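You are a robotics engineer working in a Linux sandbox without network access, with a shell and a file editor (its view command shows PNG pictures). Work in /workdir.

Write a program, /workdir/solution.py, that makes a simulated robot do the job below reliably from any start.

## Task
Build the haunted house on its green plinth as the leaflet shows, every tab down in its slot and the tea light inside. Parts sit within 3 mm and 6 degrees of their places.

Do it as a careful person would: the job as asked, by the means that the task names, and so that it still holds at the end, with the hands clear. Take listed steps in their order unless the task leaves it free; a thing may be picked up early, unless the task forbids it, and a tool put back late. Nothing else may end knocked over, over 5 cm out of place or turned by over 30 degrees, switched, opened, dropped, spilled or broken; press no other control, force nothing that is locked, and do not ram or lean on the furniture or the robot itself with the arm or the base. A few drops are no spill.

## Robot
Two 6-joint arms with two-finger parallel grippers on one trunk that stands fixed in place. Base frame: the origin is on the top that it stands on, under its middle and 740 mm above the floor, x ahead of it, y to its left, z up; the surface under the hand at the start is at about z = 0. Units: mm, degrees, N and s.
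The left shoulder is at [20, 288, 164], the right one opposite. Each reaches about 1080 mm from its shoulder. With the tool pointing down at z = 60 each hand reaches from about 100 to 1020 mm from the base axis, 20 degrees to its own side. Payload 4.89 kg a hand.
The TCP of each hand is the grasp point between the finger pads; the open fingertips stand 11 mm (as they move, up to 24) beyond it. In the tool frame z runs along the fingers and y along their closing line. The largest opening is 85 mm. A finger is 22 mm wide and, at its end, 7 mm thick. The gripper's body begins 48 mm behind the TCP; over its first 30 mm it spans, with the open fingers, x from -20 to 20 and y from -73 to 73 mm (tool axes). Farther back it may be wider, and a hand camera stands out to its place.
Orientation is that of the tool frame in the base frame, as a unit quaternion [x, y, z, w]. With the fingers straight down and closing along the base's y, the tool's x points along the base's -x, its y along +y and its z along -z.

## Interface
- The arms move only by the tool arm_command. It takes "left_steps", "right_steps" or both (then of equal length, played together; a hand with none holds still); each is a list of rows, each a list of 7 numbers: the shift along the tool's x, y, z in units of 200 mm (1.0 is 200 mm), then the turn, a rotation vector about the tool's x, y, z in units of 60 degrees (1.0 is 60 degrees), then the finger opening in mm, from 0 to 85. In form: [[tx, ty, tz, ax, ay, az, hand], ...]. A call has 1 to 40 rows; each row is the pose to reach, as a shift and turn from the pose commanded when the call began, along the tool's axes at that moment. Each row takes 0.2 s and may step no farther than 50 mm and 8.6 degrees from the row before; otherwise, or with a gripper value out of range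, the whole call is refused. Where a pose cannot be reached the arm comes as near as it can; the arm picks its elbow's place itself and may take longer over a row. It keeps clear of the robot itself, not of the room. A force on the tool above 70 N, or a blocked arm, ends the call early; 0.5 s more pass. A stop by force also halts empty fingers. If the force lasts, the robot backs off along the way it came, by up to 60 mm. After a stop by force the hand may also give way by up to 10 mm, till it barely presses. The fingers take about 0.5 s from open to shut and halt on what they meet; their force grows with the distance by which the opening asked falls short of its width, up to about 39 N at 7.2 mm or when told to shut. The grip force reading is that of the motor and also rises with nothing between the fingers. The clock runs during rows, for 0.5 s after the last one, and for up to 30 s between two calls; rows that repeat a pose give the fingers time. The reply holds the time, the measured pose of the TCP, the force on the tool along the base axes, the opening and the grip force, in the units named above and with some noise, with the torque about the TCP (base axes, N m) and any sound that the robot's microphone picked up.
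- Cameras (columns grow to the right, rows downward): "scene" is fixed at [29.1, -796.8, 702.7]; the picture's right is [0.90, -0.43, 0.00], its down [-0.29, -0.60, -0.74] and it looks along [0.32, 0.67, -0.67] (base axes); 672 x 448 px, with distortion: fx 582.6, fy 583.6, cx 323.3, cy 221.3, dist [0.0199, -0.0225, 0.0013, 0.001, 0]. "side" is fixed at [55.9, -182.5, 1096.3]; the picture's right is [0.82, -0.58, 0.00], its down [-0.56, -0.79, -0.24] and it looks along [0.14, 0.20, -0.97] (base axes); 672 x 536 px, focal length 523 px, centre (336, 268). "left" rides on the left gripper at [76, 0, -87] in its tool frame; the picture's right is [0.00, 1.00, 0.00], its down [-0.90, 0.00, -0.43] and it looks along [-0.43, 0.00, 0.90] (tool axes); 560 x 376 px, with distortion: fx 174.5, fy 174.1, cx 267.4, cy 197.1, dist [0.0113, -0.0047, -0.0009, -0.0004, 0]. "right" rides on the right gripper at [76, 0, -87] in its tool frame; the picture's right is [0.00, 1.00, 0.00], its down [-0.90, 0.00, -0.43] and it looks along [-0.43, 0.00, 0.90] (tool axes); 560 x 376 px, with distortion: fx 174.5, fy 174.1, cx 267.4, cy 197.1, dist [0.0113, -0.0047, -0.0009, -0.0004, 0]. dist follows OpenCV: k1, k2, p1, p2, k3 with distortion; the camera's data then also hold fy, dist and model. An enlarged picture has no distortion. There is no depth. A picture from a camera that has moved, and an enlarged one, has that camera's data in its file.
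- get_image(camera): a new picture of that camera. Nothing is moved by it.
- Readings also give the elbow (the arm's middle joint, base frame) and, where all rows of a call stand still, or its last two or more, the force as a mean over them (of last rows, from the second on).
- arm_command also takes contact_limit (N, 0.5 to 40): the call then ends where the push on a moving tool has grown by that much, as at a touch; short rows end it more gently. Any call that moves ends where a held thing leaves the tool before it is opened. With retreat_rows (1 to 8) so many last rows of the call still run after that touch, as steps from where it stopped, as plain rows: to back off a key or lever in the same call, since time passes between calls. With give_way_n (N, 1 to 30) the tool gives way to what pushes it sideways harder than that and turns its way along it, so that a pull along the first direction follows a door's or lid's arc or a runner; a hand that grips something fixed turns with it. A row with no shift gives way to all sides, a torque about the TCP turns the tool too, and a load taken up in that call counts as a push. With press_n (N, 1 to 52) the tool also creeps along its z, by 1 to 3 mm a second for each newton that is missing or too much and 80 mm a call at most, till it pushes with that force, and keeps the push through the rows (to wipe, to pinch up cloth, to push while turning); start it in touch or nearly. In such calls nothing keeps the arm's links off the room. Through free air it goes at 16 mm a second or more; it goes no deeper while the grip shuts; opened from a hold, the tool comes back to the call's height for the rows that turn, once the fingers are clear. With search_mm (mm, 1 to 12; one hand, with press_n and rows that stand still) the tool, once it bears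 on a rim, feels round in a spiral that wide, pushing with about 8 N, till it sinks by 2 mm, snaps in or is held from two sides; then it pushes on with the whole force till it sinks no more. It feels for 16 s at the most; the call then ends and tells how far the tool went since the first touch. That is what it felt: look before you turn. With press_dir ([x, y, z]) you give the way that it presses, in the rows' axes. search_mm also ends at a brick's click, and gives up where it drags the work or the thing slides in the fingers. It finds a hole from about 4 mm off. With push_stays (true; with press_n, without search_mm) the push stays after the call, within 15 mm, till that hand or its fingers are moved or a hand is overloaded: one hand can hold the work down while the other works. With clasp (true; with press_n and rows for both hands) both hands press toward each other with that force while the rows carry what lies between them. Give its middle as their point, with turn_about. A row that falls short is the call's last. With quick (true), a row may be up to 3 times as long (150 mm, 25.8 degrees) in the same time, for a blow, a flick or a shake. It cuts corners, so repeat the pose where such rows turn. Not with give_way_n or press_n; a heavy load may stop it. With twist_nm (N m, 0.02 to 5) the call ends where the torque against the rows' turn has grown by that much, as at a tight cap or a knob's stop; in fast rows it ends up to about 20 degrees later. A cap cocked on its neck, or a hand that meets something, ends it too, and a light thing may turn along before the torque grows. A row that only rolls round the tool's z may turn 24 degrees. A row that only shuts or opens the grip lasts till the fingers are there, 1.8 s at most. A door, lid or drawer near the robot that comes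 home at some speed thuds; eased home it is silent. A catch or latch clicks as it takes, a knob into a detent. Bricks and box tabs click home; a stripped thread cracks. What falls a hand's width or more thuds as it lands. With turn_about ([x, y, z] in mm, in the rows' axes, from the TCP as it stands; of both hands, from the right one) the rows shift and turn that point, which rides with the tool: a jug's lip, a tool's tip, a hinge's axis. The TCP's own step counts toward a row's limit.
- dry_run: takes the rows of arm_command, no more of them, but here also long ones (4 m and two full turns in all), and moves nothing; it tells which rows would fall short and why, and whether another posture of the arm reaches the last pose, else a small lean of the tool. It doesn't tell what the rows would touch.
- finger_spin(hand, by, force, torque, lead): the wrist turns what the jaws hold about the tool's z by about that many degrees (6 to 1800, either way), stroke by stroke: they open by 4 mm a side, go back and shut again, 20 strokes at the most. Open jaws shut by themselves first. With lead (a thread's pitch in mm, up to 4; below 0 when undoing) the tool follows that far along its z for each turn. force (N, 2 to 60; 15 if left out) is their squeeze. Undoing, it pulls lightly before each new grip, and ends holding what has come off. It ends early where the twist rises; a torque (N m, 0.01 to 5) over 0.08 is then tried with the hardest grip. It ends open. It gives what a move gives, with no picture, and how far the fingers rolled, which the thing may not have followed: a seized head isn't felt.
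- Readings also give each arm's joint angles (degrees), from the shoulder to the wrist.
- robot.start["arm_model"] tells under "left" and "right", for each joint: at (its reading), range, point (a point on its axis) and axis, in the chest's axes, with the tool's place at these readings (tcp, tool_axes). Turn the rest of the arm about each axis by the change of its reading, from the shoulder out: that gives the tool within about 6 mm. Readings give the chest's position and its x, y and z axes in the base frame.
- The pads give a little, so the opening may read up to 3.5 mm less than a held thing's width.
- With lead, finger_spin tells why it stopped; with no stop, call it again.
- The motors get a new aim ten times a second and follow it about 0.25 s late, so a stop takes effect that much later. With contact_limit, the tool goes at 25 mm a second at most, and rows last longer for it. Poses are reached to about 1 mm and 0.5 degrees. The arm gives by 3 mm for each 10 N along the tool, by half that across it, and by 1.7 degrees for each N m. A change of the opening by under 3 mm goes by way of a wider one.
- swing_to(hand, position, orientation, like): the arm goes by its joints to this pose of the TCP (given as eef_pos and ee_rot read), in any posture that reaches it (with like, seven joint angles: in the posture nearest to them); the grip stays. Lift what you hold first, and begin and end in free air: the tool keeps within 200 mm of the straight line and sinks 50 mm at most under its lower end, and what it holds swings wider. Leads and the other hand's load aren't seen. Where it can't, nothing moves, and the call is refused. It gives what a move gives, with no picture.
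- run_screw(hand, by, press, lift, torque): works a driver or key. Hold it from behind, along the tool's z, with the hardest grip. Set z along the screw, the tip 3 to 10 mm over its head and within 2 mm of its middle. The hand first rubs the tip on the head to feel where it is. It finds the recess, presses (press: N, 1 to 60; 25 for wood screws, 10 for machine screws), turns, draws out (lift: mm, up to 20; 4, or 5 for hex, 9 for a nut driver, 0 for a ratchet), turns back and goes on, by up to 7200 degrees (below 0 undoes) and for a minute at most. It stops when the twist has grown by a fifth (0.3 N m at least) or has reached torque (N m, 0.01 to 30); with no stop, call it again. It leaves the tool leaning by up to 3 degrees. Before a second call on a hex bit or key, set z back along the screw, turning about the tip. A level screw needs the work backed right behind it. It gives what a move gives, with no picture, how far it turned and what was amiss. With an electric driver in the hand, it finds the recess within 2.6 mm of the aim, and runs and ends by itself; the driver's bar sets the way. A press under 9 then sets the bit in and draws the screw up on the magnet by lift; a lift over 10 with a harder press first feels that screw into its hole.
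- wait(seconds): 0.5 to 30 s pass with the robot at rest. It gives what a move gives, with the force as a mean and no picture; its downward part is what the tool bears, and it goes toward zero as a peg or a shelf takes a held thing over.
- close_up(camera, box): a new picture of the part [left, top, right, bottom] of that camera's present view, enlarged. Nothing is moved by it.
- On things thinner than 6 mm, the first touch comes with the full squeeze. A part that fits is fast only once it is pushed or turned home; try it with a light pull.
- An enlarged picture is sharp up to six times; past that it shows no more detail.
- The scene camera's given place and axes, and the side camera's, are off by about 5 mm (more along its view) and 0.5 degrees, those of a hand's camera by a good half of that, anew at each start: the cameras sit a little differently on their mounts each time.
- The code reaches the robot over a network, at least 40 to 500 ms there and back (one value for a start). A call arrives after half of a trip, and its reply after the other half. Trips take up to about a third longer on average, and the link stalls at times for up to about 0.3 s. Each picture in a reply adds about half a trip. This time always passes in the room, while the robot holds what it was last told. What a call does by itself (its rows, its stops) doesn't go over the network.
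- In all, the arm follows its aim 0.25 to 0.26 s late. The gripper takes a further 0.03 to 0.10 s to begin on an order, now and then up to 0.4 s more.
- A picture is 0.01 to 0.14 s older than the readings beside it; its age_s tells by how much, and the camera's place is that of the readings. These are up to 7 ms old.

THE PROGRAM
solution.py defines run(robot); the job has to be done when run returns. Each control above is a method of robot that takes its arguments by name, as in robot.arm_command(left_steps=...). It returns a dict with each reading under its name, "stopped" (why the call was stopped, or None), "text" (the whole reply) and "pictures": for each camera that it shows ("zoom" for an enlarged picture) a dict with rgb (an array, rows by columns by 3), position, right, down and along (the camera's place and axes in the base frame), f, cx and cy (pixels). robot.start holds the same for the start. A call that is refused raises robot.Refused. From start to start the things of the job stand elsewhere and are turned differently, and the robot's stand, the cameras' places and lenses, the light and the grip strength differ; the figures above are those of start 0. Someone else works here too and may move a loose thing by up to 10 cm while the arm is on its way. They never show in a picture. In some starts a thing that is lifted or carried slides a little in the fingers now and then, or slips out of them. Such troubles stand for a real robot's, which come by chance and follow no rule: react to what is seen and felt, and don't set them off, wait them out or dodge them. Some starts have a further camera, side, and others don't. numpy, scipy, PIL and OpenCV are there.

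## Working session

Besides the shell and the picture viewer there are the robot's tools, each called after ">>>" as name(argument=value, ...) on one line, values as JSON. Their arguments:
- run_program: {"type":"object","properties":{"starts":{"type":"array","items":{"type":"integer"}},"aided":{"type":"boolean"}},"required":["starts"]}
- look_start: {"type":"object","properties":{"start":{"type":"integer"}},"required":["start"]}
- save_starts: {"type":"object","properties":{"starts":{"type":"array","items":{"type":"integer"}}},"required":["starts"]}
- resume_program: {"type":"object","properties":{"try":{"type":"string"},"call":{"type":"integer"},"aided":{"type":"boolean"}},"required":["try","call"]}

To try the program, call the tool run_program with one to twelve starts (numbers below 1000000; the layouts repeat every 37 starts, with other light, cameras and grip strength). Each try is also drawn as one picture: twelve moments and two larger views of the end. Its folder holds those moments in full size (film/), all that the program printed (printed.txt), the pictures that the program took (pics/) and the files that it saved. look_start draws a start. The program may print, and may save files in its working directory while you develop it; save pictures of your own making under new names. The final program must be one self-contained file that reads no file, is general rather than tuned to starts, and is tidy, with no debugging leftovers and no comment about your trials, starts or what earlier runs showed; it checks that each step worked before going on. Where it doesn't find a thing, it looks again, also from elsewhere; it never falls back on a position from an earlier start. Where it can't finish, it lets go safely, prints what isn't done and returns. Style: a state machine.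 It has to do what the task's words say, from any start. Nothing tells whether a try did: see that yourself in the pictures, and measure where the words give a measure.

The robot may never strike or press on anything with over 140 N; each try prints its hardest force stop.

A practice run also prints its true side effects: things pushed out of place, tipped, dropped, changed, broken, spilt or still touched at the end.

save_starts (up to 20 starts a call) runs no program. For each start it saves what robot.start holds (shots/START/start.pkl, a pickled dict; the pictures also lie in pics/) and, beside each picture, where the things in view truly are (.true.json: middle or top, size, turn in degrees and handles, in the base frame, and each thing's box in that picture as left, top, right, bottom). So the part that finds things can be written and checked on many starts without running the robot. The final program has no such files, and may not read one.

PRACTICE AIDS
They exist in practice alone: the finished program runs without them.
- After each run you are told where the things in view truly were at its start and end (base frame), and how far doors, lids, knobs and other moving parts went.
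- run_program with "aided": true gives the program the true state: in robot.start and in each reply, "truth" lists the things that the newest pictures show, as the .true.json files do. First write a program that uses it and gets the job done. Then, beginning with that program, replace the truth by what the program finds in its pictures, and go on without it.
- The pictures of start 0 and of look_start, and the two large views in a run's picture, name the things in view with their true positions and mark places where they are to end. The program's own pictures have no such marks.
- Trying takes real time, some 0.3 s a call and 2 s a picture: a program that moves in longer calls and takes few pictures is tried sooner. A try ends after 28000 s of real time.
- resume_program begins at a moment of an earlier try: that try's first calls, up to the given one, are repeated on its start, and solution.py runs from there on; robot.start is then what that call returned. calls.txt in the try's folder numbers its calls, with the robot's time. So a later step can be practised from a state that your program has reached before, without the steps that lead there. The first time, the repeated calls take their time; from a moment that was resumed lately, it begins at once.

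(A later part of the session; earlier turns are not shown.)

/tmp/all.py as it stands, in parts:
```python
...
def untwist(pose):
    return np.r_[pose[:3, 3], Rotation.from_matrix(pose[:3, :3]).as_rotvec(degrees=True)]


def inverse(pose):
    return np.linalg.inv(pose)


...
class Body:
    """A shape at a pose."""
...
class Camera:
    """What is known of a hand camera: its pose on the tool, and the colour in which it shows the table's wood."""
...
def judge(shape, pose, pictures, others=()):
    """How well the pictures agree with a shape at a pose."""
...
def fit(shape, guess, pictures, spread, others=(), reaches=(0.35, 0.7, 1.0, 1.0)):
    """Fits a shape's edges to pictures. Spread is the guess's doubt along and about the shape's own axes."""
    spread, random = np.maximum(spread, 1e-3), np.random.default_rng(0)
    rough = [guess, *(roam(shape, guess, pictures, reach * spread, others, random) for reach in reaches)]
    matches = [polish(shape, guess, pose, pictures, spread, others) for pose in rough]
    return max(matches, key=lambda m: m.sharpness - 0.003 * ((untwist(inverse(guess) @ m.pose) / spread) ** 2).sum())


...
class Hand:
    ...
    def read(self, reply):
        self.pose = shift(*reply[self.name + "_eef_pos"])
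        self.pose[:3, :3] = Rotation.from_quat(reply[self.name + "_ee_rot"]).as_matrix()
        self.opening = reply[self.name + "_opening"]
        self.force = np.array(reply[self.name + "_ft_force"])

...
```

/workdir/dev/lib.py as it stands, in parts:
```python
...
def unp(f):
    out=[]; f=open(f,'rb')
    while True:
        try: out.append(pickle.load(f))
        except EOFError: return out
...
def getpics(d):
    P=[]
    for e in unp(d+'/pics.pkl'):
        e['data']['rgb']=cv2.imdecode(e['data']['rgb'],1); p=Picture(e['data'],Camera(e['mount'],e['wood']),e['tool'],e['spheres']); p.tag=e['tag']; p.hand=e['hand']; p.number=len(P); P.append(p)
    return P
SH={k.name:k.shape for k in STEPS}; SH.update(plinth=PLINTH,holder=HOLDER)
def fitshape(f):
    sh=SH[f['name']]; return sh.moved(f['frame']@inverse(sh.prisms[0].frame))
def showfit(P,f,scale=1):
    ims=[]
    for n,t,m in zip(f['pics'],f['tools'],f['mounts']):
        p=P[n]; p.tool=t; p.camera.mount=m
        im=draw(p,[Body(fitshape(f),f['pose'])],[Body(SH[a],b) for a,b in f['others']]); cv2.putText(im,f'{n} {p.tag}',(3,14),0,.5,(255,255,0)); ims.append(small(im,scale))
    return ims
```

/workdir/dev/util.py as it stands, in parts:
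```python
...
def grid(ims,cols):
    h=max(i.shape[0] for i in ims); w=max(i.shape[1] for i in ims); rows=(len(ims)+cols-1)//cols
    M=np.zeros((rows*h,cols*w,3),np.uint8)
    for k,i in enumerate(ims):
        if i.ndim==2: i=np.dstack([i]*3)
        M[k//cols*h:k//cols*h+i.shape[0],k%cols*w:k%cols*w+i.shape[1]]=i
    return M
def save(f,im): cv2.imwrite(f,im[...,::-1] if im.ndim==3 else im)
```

View /workdir/start0/pics/000_scene.png

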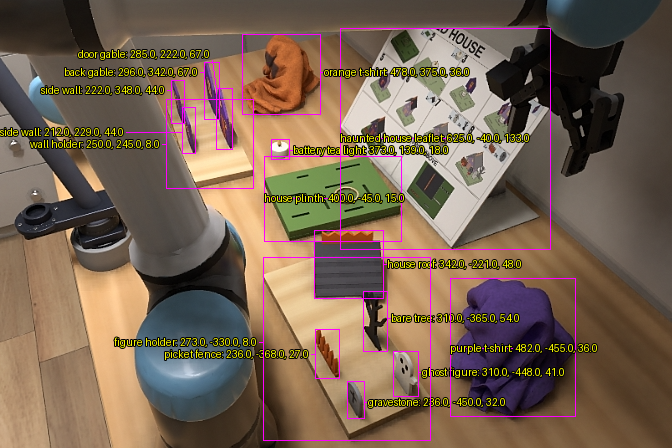

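```bash
cd /workdir && ls runs/015_start4 runs/015_start0 runs/015_start4/film; cat dev/util.py; sed -n 1,140p runs/015_start4/printed.txt | cut -c1-190
```

```text
runs/015_start0:
calls.txt
film
film.png
fits.pkl
pics
pics.pkl
printed.txt
solution.py
states.pkl

runs/015_start4:
calls.txt
film
film.png
fits.pkl
pics
pics.pkl
printed.txt
solution.py
states.pkl

runs/015_start4/film:
00_0s.png
01_25s.png
02_69s.png
03_102s.png
04_129s.png
05_167s.png
06_211s.png
07_270s.png
08_339s.png
09_449s.png
10_555s.png
11_674s.png
import pickle,json,glob,cv2,numpy as np
def load_start(s):
    d=pickle.load(open(f'/workdir/shots/{s}/start.pkl','rb'))
    th={}
    for f in glob.glob(f'/workdir/shots/{s}/pics/*.true.json'):
        for t in json.load(open(f))['things']: th[(t['name'],tuple(t['centre']))]=t
    T={}
    for k,t in sorted(th.items()): T[k[0] if k[0] not in T else k[0]+'2']=t
    return d,T
def load_pic(f):
    f=f.replace('.png','').replace('.json','')
    c=json.load(open(f+'.json')); 
    for k in ('position','right','down','along'): c[k]=np.array(c[k])
    c['rgb']=cv2.imread(f+'.png')[...,::-1].copy(); return c
def proj(c,P):
    P=np.asarray(P,float)-c['position']
    z=P@c['along']; z=np.where(z>1,z,np.nan); x=P@c['right']/z; y=P@c['down']/z
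    if c.get('dist') is not None:
        k1,k2,p1,p2,k3=c['dist']; r=x*x+y*y; s=1+k1*r+k2*r*r+k3*r**3
        x,y=x*s+2*p1*x*y+p2*(r+2*x*x), y*s+p1*(r+2*y*y)+2*p2*x*y
    return np.stack([c['cx']+c['f']*x,c['cy']+c.get('fy',c['f'])*y],-1)
def rect(c,o,a,b,ar,br,res,off=0.0):
    A,B=np.meshgrid(np.arange(*ar,res if ar[1]>ar[0] else -res),np.arange(*br,res if br[1]>br[0] else -res))
    P=np.array(o,float)+A[...,None]*np.array(a)+B[...,None]*np.array(b)
    u=np.nan_to_num(proj(c,P),nan=-10).astype(np.float32)+off
    return cv2.remap(c['rgb'],u[...,0],u[...,1],cv2.INTER_CUBIC)
def axes(yaw):
    a=np.radians(yaw); return np.array([np.cos(a),np.sin(a),0]),np.array([-np.sin(a),np.cos(a),0])
def grid(ims,cols):
    h=max(i.shape[0] for i in ims); w=max(i.shape[1] for i in ims); rows=(len(ims)+cols-1)//cols
    M=np.zeros((rows*h,cols*w,3),np.uint8)
    for k,i in enumerate(ims):
        if i.ndim==2: i=np.dstack([i]*3)
        M[k//cols*h:k//cols*h+i.shape[0],k%cols*w:k%cols*w+i.shape[1]]=i
    return M
def save(f,im): cv2.imwrite(f,im[...,::-1] if im.ndim==3 else im)
    0 c0 SURVEY 
   33 c16     fit plinth [0, 1, 2, 3, 4, 5] sup 0.52 n1525 at [280.  -32.8  26.1] yaw 83.3 tilt 0.0 d [-0.76 -0.06  2.13  0.    0.    1.63] 1.1s
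   33 c16     fit plinth [0, 1, 2, 3, 4, 5] sup 0.91 n1542 at [279.8 -32.6  27.3] yaw -96.7 tilt 0.0 d [ 0.63 -0.05  3.3  -0.    0.    3.17] 1.0s
   33 c16     fit plinth [0, 1, 2, 3, 4, 5] sup 0.23 n1596 at [278.4 -57.5  22.9] yaw -164.3 tilt 0.0 d [11.88  6.36 -1.15 -0.   -0.   -0.9 ] 1.1s
   33 c16     fit holder [0, 1, 2, 3, 4, 5] sup 0.84 n2329 at [274.6 249.7  15.7] yaw -90.1 tilt 0.0 d [-1.67 -1.4  -3.56  0.   -0.   -0.11] 1.6s
   33 c16     fit holder [0, 1, 2, 3, 4, 5] sup 0.56 n2245 at [274.9 340.4  17. ] yaw 89.8 tilt 0.0 d [ 4.44  1.14 -2.3  -0.   -0.   -0.2 ] 1.4s
   33 c16     fit holder [0, 1, 2, 3, 4, 5] sup 0.34 n1184 at [ 491.  -404.3   19.6] yaw 88.3 tilt 0.0 d [-0.31  0.99  0.26  0.    0.    1.33] 0.9s
   33 c16     fit holder [0, 1, 2, 3, 4, 5] sup 0.81 n2581 at [ 275.4 -328.1   18.9] yaw -92.6 tilt 0.0 d [ 0.12 -0.55 -0.38  0.    0.    0.37] 2.2s
   33 c16     fit holder [0, 1, 2, 3, 4, 5] sup 0.13 n897 at [153.1 528.   17.8] yaw 106.2 tilt 0.0 d [-2.94  3.99 -1.53  0.   -0.   -1.77] 0.8s
   33 c16     fit holder [0, 1, 2, 3, 4, 5] sup 0.13 n882 at [197.9 541.   18.7] yaw 125.1 tilt 0.0 d [-10.05  -9.99  -0.64   0.    -0.     2.11] 0.7s
   33 c16     fit roof [0, 1, 2, 3, 4, 5] sup 0.80 n954 at [ 405.9 -259.2   65.8] yaw 167.4 tilt 8.6 d [ 2.23 -0.14 -3.47 -0.81 -8.59  3.6 ] 0.6s
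   33 c16     fit roof [0, 1, 2, 3, 4, 5] sup 0.80 n953 at [ 405.8 -259.5   65.8] yaw -12.6 tilt 8.7 d [ 1.05  4.75 -3.51  1.56  8.53 -2.89] 0.6s
   33 c16     fit roof [0, 1, 2, 3, 4, 5] sup 0.81 n953 at [ 405.8 -259.7   65.8] yaw 167.4 tilt 8.7 d [  2.37 -28.77  -3.48  -1.32  -8.61   3.52] 0.6s
   33 c16     fit tea light [0, 1, 2, 3, 4, 5] sup 0.77 n496 at [371.5 220.8   2.6] yaw 166.6 tilt 1.0 d [ 0.71 -0.7  -4.65 -0.24  0.95 -0.  ] 0.3s
   33 c16     fit tea light [0, 1, 2, 3, 4, 5] sup 0.38 n505 at [549.7 146.2   8.6] yaw -124.2 tilt 27.1 d [ 7.66 -7.2   1.27 24.79 11.    0.16] 0.3s
   33 c16     fit tea light [0, 1, 2, 3, 4, 5] sup 0.44 n343 at [ 531.  -240.3   12.2] yaw 50.0 tilt 0.9 d [-0.85  0.58  4.87  0.54  0.74  0.01] 0.2s
   33 c16     fit tea light [0, 1, 2, 3, 4, 5] sup 0.20 n169 at [ 58.9 629.    2.1] yaw -43.2 tilt 6.2 d [ 1.39  2.7  -5.23  3.32  5.25  0.01] 0.1s
   33 c16     fit tea light [0, 1, 2, 3, 4, 5] sup 0.32 n311 at [ 558.5 -246.8   12.3] yaw 132.9 tilt 12.1 d [  7.57   0.4    5.   -11.43   3.92  -0.03] 0.2s
   33 c16     fit tea light [0, 1, 2, 3, 4, 5] sup 0.10 n58 at [ 94.  656.   11.4] yaw -93.4 tilt 3.5 d [ 0.09 -1.96  4.14  2.68 -2.19  0.  ] 0.1s
   97 c42     fit plinth [6] sup 0.95 n371 at [280.  -34.3  24.3] yaw -96.8 tilt 0.3 d [ 1.62  0.36 -3.05 -0.25 -0.15 -0.1 ] 0.2s
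   97 c42     fit plinth [7] sup 0.83 n385 at [279.3 -33.3  25.4] yaw -96.9 tilt 0.0 d [ 0.79 -0.48 -1.89  0.   -0.   -0.24] 0.3s
   97 c42     fit plinth [8] sup 0.99 n366 at [279.7 -30.4  24.3] yaw -96.7 tilt 0.2 d [-2.17 -0.4  -3.05  0.07 -0.16 -0.02] 0.2s
   97 c42     fit plinth [9] sup 0.79 n385 at [280.5 -31.   24.6] yaw -96.9 tilt 0.2 d [-1.63  0.42 -2.67  0.2   0.   -0.15] 0.3s
   97 c42     fit plinth [10] sup 0.96 n383 at [280.8 -31.9  24.6] yaw -96.7 tilt 0.2 d [-0.77  0.88 -2.68  0.02 -0.16 -0.05] 0.2s
   97 c42     fit plinth [11] sup 0.98 n372 at [280.5 -33.1  26.1] yaw -96.7 tilt 0.2 d [ 0.41  0.74 -1.16 -0.16 -0.13 -0.02] 0.2s
   97 c42     fit plinth [12] sup 0.85 n385 at [279.6 -33.3  27. ] yaw -96.7 tilt 0.1 d [ 0.67 -0.17 -0.25  0.01 -0.09  0.02] 0.2s
   97 c42     fit plinth [13] sup 0.95 n361 at [278.3 -30.5  25.8] yaw -96.7 tilt 0.0 d [-1.93 -1.77 -1.5  -0.02  0.01  0.05] 0.2s
   97 c42     fit plinth [14] sup 0.78 n385 at [280.9 -33.1  26. ] yaw -96.7 tilt 0.1 d [ 0.41  1.14 -1.31  0.02  0.06 -0.03] 0.2s
   97 c42     fit plinth [15] sup 0.98 n376 at [280.4 -30.6  26.3] yaw -96.8 tilt 0.2 d [-2.02  0.3  -1.   -0.04 -0.18 -0.07] 0.3s
   97 c42   mounts [array([ 0.12, -0.87, -1.04,  0.13,  0.12,  0.04]), array([ 1.6 , -1.46,  1.36,  0.02,  0.  ,  0.09])] plinth [278.95 -32.28  24.55] cloths [array([ 468., -448.]), array([
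   97 c42 NEXT_STEP 
   97 c42 LOCATE TEA LIGHT
  104 c46     fit tea light [16, 17] sup 0.81 n248 at [371.  221.8   1.4] yaw 166.6 tilt 0.5 d [ 0.69 -0.82 -1.27  0.14 -1.47  0.  ] 0.3s
  104 c46 PICK TEA LIGHT
  104 c46   plan left w37 o55 d21 tcp [-0.    0.   33.06] along [ 0.  0. -1.] 2.3s
  108 c48     fit tea light [18] sup 0.85 n124 at [371.  222.3   1.2] yaw 16.6 tilt 0.5 d [ 0.12  0.43 -0.12 -0.09 -0.01 -0.04] 0.1s
  117 c53 CARRY TEA LIGHT
  125 c56 LOWER TEA LIGHT
  125 c58     fit plinth [19] sup 0.95 n199 at [279.2 -32.6  24.9] yaw -97.0 tilt 0.0 d [ 0.31  0.26  0.37 -0.    0.   -0.24] 0.1s
  125 c58     fit plinth [20] sup 0.97 n232 at [279.  -32.1  24.1] yaw -96.8 tilt 0.0 d [-0.49 -0.25 -0.76 -0.   -0.    0.26] 0.1s
  125 c58     fit tea light [19, 20] sup 0.85 n190 at [304.  -14.3  94.2] yaw 143.2 tilt 179.6 d [-0.32 -0.02  3.44  0.06  0.05 -0.02] 0.2s
  127 c61     fit plinth [21] sup 0.94 n181 at [279.2 -33.1  25.1] yaw -97.0 tilt 0.0 d [ 0.43  0.1   0.16 -0.    0.    0.02] 0.1s
  127 c61     fit plinth [22] sup 0.96 n168 at [279.  -31.8  24.3] yaw -96.8 tilt 0.0 d [-1.27 -0.38 -0.75 -0.    0.    0.19] 0.1s
  127 c61     fit tea light [21, 22] sup 0.86 n186 at [304.8 -15.3  71.4] yaw 143.2 tilt 179.8 d [ 0.02 -0.02 -0.02 -0.08  0.02 -0.05] 0.1s
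  127 c61 SEAT TEA LIGHT
  129 c62      {} off [ 0.04 -1.4   7.68  0.02 -0.34 -0.  ] F [-0.9  0.9  0.1] open 35.6
  130 c63      {} off [ 0.32  0.06  7.78  0.02 -0.34 -0.  ] F [-0.4  0.8 -0.5] open 35.6
  132 c64      {'press_n': 4} off [ 0.6  -0.02 -0.32  0.2  -0.15 -0.11] F [-1.2  0.9  5.2] open 35.6
  132 c64 RELEASE TEA LIGHT
  136 c66 CHECK TEA LIGHT
  136 c68     fit tea light [23, 24] sup 0.93 n170 at [306.2 -14.7  25.4] yaw -37.9 tilt 0.3 d [ 0.74 -0.16  0.36 -0.22 -0.01 -0.93] 0.2s
  136 c68 NEXT_STEP TEA LIGHT
  136 c68 LOCATE BACK GABLE
  141 c72     fit back gable [25, 26] sup 0.99 n188 at [310.4 349.8  16.5] yaw -89.9 tilt 0.1 d [-0.24 -1.37  0.77  0.01 -0.06  0.18] 0.2s
  141 c72 PICK BACK GABLE
  141 c72   plan left w5 o23 d45 tcp [-0.    0.   94.41] along [ 0.  0. -1.] 0.5s
  146 c75     fit back gable [27] sup 0.99 n114 at [309.9 350.6  16.2] yaw 90.1 tilt 0.2 d [ 0.8   0.52 -0.3  -0.03  0.1  -0.01] 0.0s
  159 c83 CARRY BACK GABLE
  172 c86 LOWER BACK GABLE
  172 c88     fit plinth [28] sup 0.94 n255 at [278.9 -32.5  25.2] yaw -96.7 tilt 0.0 d [-0.51 -0.39  0.1  -0.    0.    0.25] 0.1s
  172 c88     fit plinth [29] sup 0.98 n202 at [279.4 -32.5  24.4] yaw -97.0 tilt 0.0 d [-0.09  0.52 -0.72 -0.   -0.   -0.22] 0.1s
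  172 c88     fit back gable [28, 29] sup 0.97 n175 at [342.1 -18.7 166.7] yaw 83.3 tilt 179.7 d [ 0.36  0.17 11.56 -0.25 -0.15 -0.39] 0.1s
  175 c91     fit plinth [30] sup 0.89 n238 at [278.7 -33.   24.9] yaw -96.8 tilt 0.0 d [ 0.55 -0.15 -0.23 -0.    0.   -0.01] 0.1s
  175 c91     fit plinth [31] sup 0.99 n193 at [279.6 -32.6  24.4] yaw -97.0 tilt 0.0 d [-0.59  0.85 -0.5  -0.    0.   -0.23] 0.1s
  175 c91     fit back gable [30, 31] sup 0.98 n175 at [342.4 -18.4 147.8] yaw 82.6 tilt 179.6 d [-0.19 -0.07  0.45  0.09 -0.05  0.24] 0.1s
  175 c91 SEAT BACK GABLE
  177 c92      {} off [-0.06  0.44 15.59  0.1   0.13 -0.23] F [-0.4 -0.7  0.6] open 4.8
  178 c93      {} off [-1.13  0.11 16.59  0.1   0.14  0.25] F [-0.8 -0.1 -0.2] open 4.8
  179 c94      {} off [-0.06  0.44 16.29  0.1   0.14  0.25] F [-0.1 -0.1 -0.9] open 4.8
  180 c95      {} off [-0.16  0.42 15.39  0.1   0.13 -0.15] F [-0.3 -0.3  0. ] open 4.8
  180 c96      {} off [ 0.15 -0.55 16.09  0.1   0.13 -0.15] F [-0.3  0.5 -0.2] open 4.8
  182 c97      {} off [-0.26  0.41 17.19  0.1   0.13 -0.15] F [0.9 0.7 0.7] open 4.8
  182 c98      {} off [-0.07  0.44 15.49  0.1   0.14  0.25] F [ 0.7  0.2 -0.7] open 4.8
  183 c99      {} off [-0.07  0.44 15.49  0.1   0.14  0.25] F [0.4 0.9 0.2] open 4.8
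  186 c100      {'press_n': 4} off [-0.06  0.35  4.19  0.1   0.14  0.25] F [ 0.3 -0.3 -1.3] open 4.8
  188 c101      {'press_n': 9} off [ 0.22  0.72 -0.21  0.2  -0.1  -0.07] F [-0.7  2.5  9.4] open 5.3
  188 c101 RELEASE BACK GABLE
  191 c103 CHECK BACK GABLE
  191 c105     fit back gable [32, 33] sup 0.98 n191 at [342.6 -18.3  24.4] yaw -96.8 tilt 0.0 d [-0.12  0.24 -0.53  0.06 -0.03 -0.09] 0.1s
  191 c105 NEXT_STEP BACK GABLE
  191 c105 LOCATE LEFT SIDE WALL
  204 c110     fit left side wall [34, 35] sup 0.97 n202 at [236.5 229.9  16.8] yaw -89.8 tilt 0.5 d [0.04 0.31 0.33 0.46 0.13 0.35] 0.2s
  204 c110 PICK LEFT SIDE WALL
  204 c110   plan left w5 o23 d34 tcp [-0.    0.   57.91] along [ 0.  0. -1.] 0.7s
  211 c113     fit left side wall [36] sup 0.99 n120 at [235.9 229.4  16.6] yaw -90.0 tilt 0.1 d [ 0.55 -0.6  -0.24 -0.42 -0.01 -0.21] 0.0s
  223 c121 CARRY LEFT SIDE WALL
  232 c124 LOWER LEFT SIDE WALL
  232 c126     fit plinth [37] sup 0.95 n230 at [279.4 -33.   24.9] yaw -96.9 tilt 0.0 d [-0.16  0.71 -0.09 -0.    0.   -0.13] 0.1s
  232 c126     fit plinth [38] sup 0.95 n195 at [279.  -32.4  24.6] yaw -96.8 tilt 0.0 d [-0.53 -0.5  -0.22 -0.    0.    0.05] 0.1s
  232 c126     fit left side wall [37, 38] sup 0.99 n174 at [304.3  28.2 222.7] yaw 173.4 tilt 179.8 d [-0.1   0.15 -0.2  -0.13 -0.23 -0.32] 0.1s
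  238 c129     fit plinth [39] sup 0.95 n164 at [279.6 -32.8  25. ] yaw -96.9 tilt 0.0 d [-0.23  0.14  0.14 -0.    0.    0.01] 0.1s
  238 c129     fit plinth [40] sup 0.96 n167 at [279.  -32.2  24.4] yaw -96.7 tilt 0.0 d [-0.51 -0.61 -0.64 -0.    0.    0.13] 0.1s
  238 c129     fit left side wall [39, 40] sup 1.00 n201 at [305.3  27.3  97.8] yaw 172.8 tilt 179.8 d [-0.27 -0.11  0.55 -0.03  0.05  0.32] 0.1s
  238 c129 SEAT LEFT SIDE WALL
  240 c130      {} off [ 0.57 -0.54 14.09  0.28  0.02 -0.01] F [ 0.6 -0.1 -0.5] open 5.1
  241 c131      {} off [ 0.28  0.13 15.29  0.28  0.02 -0.01] F [-0.2  0.7 -0.3] open 5.1
  243 c132      {'press_n': 4} off [-0.12  0.19  3.69  0.28  0.02 -0.01] F [ 0.7 -0.3 -0.7] open 5.1
  245 c133      {'press_n': 9} off [ 0.19  0.13 -0.61  0.28  0.02 -0.01] F [-2.8  2.2  8. ] open 5.1
  245 c133 RELEASE LEFT SIDE WALL
  248 c135 CHECK LEFT SIDE WALL
  248 c137     fit left side wall [41, 42] sup 0.98 n209 at [310.4  28.8  24.1] yaw -6.8 tilt 0.1 d [-0.73  0.27 -0.88  0.11 -0.06  0.04] 0.1s
  248 c137 NEXT_STEP LEFT SIDE WALL
  248 c137 LOCATE RIGHT SIDE WALL
  259 c142     fit right side wall [43, 44] sup 0.98 n202 at [235.5 350.3  16.9] yaw -89.7 tilt 0.3 d [-0.4  -1.19  0.11 -0.25 -0.05  0.41] 0.2s
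  259 c142 PICK RIGHT SIDE WALL
  259 c142   plan left w5 o23 d34 tcp [-1.89  0.   61.58] along [ 0.26  0.   -0.97] 2.7s
  270 c145     fit right side wall [45] sup 0.98 n62 at [235.  349.5  16.8] yaw 90.1 tilt 0.2 d [-0.85  0.51 -0.14 -0.07 -0.03 -0.18] 0.0s
  281 c153 CARRY RIGHT SIDE WALL
  290 c156 LOWER RIGHT SIDE WALL
  290 c158     fit plinth [46] sup 0.96 n317 at [278.5 -32.2  24.5] yaw -96.8 tilt 0.0 d [-0.46 -1.18 -0.49  0.   -0.    0.11] 0.1s
  290 c158     fit plinth [47] sup 0.88 n247 at [279.2 -32.   24.9] yaw -96.9 tilt 0.0 d [-0.24  0.7   0.37 -0.    0.   -0.15] 0.1s
  290 c158     fit right side wall [46, 47] sup 0.98 n176 at [297.6 -54.6 227.7] yaw -7.4 tilt 164.9 d [ 0.02 -0.3  -0.14  0.16  0.21  0.56] 0.1s
  296 c161     fit plinth [48] sup 0.97 n231 at [278.2 -32.4  24.5] yaw -96.7 tilt 0.0 d [ 0.23 -0.28  0.01 -0.    0.    0.09] 0.1s
  296 c161     fit plinth [49] sup 0.92 n167 at [278.6 -32.4  24.8] yaw -96.8 tilt 0.0 d [-0.04  0.48  0.24 -0.    0.   -0.09] 0.1s
  296 c161     fit right side wall [48, 49] sup 0.94 n205 at [294.3 -55.1 100.4] yaw -6.2 tilt 165.5 d [-0.04  0.06  0.46  0.23 -0.16 -0.13] 0.1s
  296 c161 SEAT RIGHT SIDE WALL
  298 c162      {} off [-1.25  0.35 14.39 -0.06 -0.01 -0.07] F [0.3 0.1 0.8] open 4.6
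  299 c163      {} off [-0.27 -0.24 15.29 -0.06 -0.01 -0.07] F [ 0.4 -0.5  1.1] open 4.6
  300 c164      {} off [-0.35 -0.45 16.19 -0.06 -0.01 -0.07] F [ 0.2 -1.2 -0.6] open 4.6
  301 c165      {} off [ 1.11  0.02 14.49 -0.06 -0.01 -0.07] F [0.2 0.5 0.2] open 4.6
  302 c166      {} off [-0.64  0.32 15.49 -0.06 -0.01 -0.07] F [ 0.6  0.1 -0.8] open 4.6
  303 c167      {} off [ 0.09  0.11 15.79 -0.06 -0.01 -0.07] F [ 0.2 -0.1 -0.2] open 4.6
  305 c168      {'press_n': 4} off [ 0.17  0.33  5.19 -0.05 -0.01 -0.19] F [0.2 1.  0.7] open 4.6
  307 c169      {'press_n': 9} off [ 0.69  0.22 -0.1   0.08 -0.23 -0.17] F [-1.3  2.8  9.8] open 5.3
  307 c169 RELEASE RIGHT SIDE WALL
  311 c171 CHECK RIGHT SIDE WALL
  311 c173     fit right side wall [50, 51] sup 0.99 n173 at [300.1 -54.8  24.7] yaw -6.6 tilt 0.6 d [0.44 0.73 0.19 0.6  0.09 0.04] 0.1s
  311 c173 NEXT_STEP RIGHT SIDE WALL
  311 c173 LOCATE DOOR GABLE
  319 c177     fit door gable [52, 53] sup 0.99 n176 at [309.7 230.   17. ] yaw -89.9 tilt 0.1 d [0.16 0.41 0.01 0.06 0.07 0.18] 0.2s
  319 c177 PICK DOOR GABLE
  319 c177   plan left w5 o23 d45 tcp [-0.    0.   94.41] along [ 0.  0. -1.] 0.5s
  322 c179     fit door gable [54] sup 0.99 n113 at [309.6 230.   16.6] yaw -89.7 tilt 0.1 d [ 0.06 -0.09 -0.35 -0.07 -0.14  0.18] 0.0s
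  334 c187 CARRY DOOR GABLE
  338 c189 LOWER DOOR GABLE
  338 c191     fit plinth [55] sup 0.90 n252 at [279.6 -32.7  24.8] yaw -96.9 tilt 0.0 d [ 0.17  1.43  0.25 -0.    0.   -0.2 ] 0.1s
  338 c191     fit plinth [56] sup 0.91 n258 at [278.5 -32.6  24.6] yaw -96.9 tilt 0.0 d [ 0.   -1.03 -0.18  0.    0.   -0.04] 0.1s
  338 c191     fit door gable [55, 56] sup 0.85 n151 at [261.5  -9.1 260.2] yaw 83.6 tilt 179.7 d [-0.89  0.24 -0.4  -0.08  0.22 -0.33] 0.1s
  345 c194     fit plinth [57] sup 0.82 n180 at [279.  -32.5  25.1] yaw -96.7 tilt 0.0 d [-0.15 -0.59  0.33 -0.    0.    0.18] 0.1s
  345 c194     fit plinth [58] sup 0.93 n168 at [278.6 -32.2  24.7] yaw -96.8 tilt 0.0 d [-0.25 -0.4  -0.35 -0.    0.   -0.15] 0.1s
```

```bash
cd /workdir && cat > /tmp/u1.py <<'EOF'
exec(open('/workdir/dev/lib.py').read())
ims=[]
for d in sorted(glob.glob('/workdir/runs/015_*')):
    P=getpics(d)
    for f in unp(d+'/fits.pkl'):
        if f['name'] not in ('ghost','gravestone','tree','fence','roof') or f['state'].startswith('survey'): continue
        pics=[]
        for n,t,m in zip(f['pics'],f['tools'],f['mounts']):
            p=copy.copy(P[n]); p.tool=t; p.camera=Camera(m,p.camera.wood); p._layers={}; pics.append(p)
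        others=[Body(SH[a],q) for a,q in f['others']]
        m=fit(fitshape(f),f['guess'],pics,f['spread'],others)
        print(d[-6:],f['state'],f['pics'],'sup %.2f n%d sh %.2f'%(m.support,m.count,m.sharpness),untwist(inverse(f['guess'])@m.pose),[ '%.2f/%d'%(j.support,j.count) for j in [judge(fitshape(f),m.pose,[p],others) for p in pics]])
        if f['state'].startswith('lower ghost') and f['spread'][0]>2:
            f['pose']=m.pose; ims+=showfit(P,f,0.75)
save('/tmp/a.png',grid(ims,2))
EOF
python3 /tmp/u1.py
```

```text
start1 locate roof [58, 59] sup 0.98 n465 sh 0.81 [-1.09  1.79  2.08 -1.18  0.06 -0.28] ['0.96/258', '0.99/207']
start1 pick roof [60] sup 0.99 n240 sh 0.81 [-0.45 -0.34  0.65  0.04  0.03 -0.  ] ['0.99/240']
start1 lower roof [61, 62] sup 0.93 n373 sh 0.71 [ 0.61 -0.11 -1.34 -0.03 -0.    0.02] ['0.99/175', '0.87/198']
start1 lower roof [63, 64] sup 0.98 n368 sh 0.67 [-0.99  0.22 -0.54  0.19  0.03 -0.33] ['0.97/176', '0.99/192']
start1 check roof [65, 66] sup 0.99 n461 sh 0.71 [-0.06  0.57 -0.65  0.01 -0.09 -0.19] ['0.98/239', '0.99/222']
start1 locate ghost [67, 68] sup 0.87 n216 sh 0.68 [-0.67  2.    1.59  0.05 -0.04  0.36] ['0.87/111', '0.86/105']
start1 pick ghost [69] sup 0.85 n110 sh 0.64 [ 1.35 -0.98 -0.01 -0.9   0.13 -2.91] ['0.85/110']
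start1 lower ghost [70, 71] sup 0.78 n178 sh 0.61 [ 0.91 -0.16 -1.01 -0.23 -0.65 -0.17] ['0.84/65', '0.74/113']
start2 locate roof [61, 62] sup 0.97 n500 sh 0.78 [-1.29  4.9  -3.61 -0.16  1.69 -0.58] ['0.94/241', '1.00/259']
start2 pick roof [63] sup 1.00 n239 sh 0.77 [-0.01 -0.13  0.51 -0.01 -0.13  0.02] ['1.00/239']
start2 lower roof [64, 65] sup 0.99 n274 sh 0.79 [ 0.06 -0.01 -1.5   0.01 -0.09 -0.05] ['0.99/174', '0.96/100']
start2 lower roof [66, 67] sup 0.98 n312 sh 0.77 [-0.07  0.08 -0.45  0.08  0.19 -0.05] ['0.98/174', '0.98/138']
start2 check roof [68, 69] sup 0.96 n434 sh 0.76 [ 0.21 -1.21 -0.08  0.06 -0.01 -0.27] ['0.99/238', '0.93/196']
start2 locate ghost [70, 71] sup 0.89 n222 sh 0.74 [-1.88  6.68  2.67 -0.12  0.    0.6 ] ['0.90/115', '0.87/107']
start2 pick ghost [72] sup 0.92 n111 sh 0.65 [ 0.54 -0.51 -0.01 -0.04  0.03 -1.57] ['0.92/111']
start2 lower ghost [73, 74] sup 0.77 n170 sh 0.62 [ 0.3  -0.12 -0.77 -0.27  0.71  0.11] ['0.96/64', '0.64/106']
start4 locate roof [61, 62] sup 0.97 n500 sh 0.73 [-0.01 -0.82 -1.6   1.45  0.8  -1.33] ['0.93/248', '1.00/252']
start4 pick roof [63] sup 0.99 n229 sh 0.84 [-0.11 -0.35 -0.1   0.01 -0.    0.13] ['0.99/229']
start4 lower roof [64, 65] sup 0.98 n356 sh 0.73 [ 0.19 -0.08 -1.1   0.03  0.06 -0.  ] ['0.99/187', '0.96/169']
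start4 lower roof [66, 67] sup 0.99 n354 sh 0.75 [ 0.25  0.01  0.   -0.04 -0.19  0.03] ['0.99/187', '0.99/167']
start4 check roof [68, 69] sup 0.99 n443 sh 0.80 [-0.29 -0.13 -0.78 -0.08 -0.04  0.01] ['1.00/244', '0.99/199']
start4 locate ghost [70, 71] sup 0.96 n198 sh 0.80 [ 1.03  0.1  -2.94  0.27  0.17  0.42] ['0.97/102', '0.95/96']
start4 pick ghost [72] sup 0.96 n111 sh 0.82 [-0.12 -0.57  0.1  -0.67 -0.13 -0.45] ['0.96/111']
start4 lower ghost [73, 74] sup 0.85 n192 sh 0.73 [ 1.42 -0.    4.33 -0.14 -3.51 -0.18] ['0.86/81', '0.84/111']
start4 lower ghost [75, 76] sup 0.81 n190 sh 0.67 [-0.36 -0.01  0.4   0.03  0.22 -0.1 ] ['0.79/82', '0.81/108']
start4 check ghost [77, 78] sup 0.89 n207 sh 0.74 [ 0.03 -0.06  0.38 -0.03 -0.3  -0.37] ['0.93/95', '0.85/112']
start4 locate tree [79, 80] sup 0.91 n273 sh 0.61 [-0.43 -0.71 -0.47  0.25  0.22  0.16] ['0.89/161', '0.94/112']
start4 pick tree [81] sup 0.99 n131 sh 0.79 [-0.27 -1.03 -0.1  -0.34  0.03  0.11] ['0.99/131']
start4 lower tree [82, 83] sup 0.91 n245 sh 0.59 [ 0.94 -0.04  5.31  0.03  0.08  0.04] ['0.94/97', '0.89/148']
start4 lower tree [84, 85] sup 0.90 n241 sh 0.64 [-0.6  -0.07  0.04 -0.1  -0.15  0.01] ['0.95/95', '0.86/146']
start4 check tree [86, 87] sup 0.92 n305 sh 0.61 [ 0.   -0.2   0.28 -0.1  -0.01  0.27] ['0.95/132', '0.89/173']
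start4 locate fence [88, 89] sup 1.00 n362 sh 0.76 [ 0.06 -0.31  0.59  0.03 -0.11  0.19] ['0.99/209', '0.99/153']
start4 pick fence [90] sup 0.99 n214 sh 0.81 [-0.21 -0.99 -0.2  -0.1   0.13  0.04] ['0.99/214']
start4 lower fence [91, 92] sup 0.96 n266 sh 0.76 [ 0.35 -0.11 -0.21  0.12 -0.74  0.16] ['0.99/227', '0.78/39']
start4 lower fence [93, 94] sup 0.99 n254 sh 0.83 [ 0.01  0.03 -0.25 -0.21  0.11 -0.21] ['0.99/226', '0.97/28']
start4 check fence [95, 96] sup 0.98 n362 sh 0.76 [-0.18 -0.05 -0.02 -0.48 -0.07  0.28] ['0.98/214', '0.96/148']
start4 locate gravestone [97, 98] sup 0.92 n227 sh 0.74 [ 0.19 -0.65 -0.18 -0.23 -0.13  0.17] ['0.95/112', '0.89/115']
start4 pick gravestone [99] sup 0.98 n108 sh 0.86 [ 0.25  1.3  -0.27  0.66 -0.02 -0.15] ['0.98/108']
start4 lower gravestone [100, 101] sup 0.87 n164 sh 0.70 [ 0.5  -0.25 -0.85 -0.6   0.27  0.33] ['0.88/129', '0.82/35']
start4 lower gravestone [102, 103] sup 0.62 n194 sh 0.40 [ 0.02 -0.03  0.07 -0.12  0.07  0.16] ['0.76/129', '0.34/65']
start4 check gravestone [104, 105] sup 0.93 n226 sh 0.73 [ 0.24  0.06  0.52  0.08 -0.01  0.06] ['0.93/110', '0.93/116']
```

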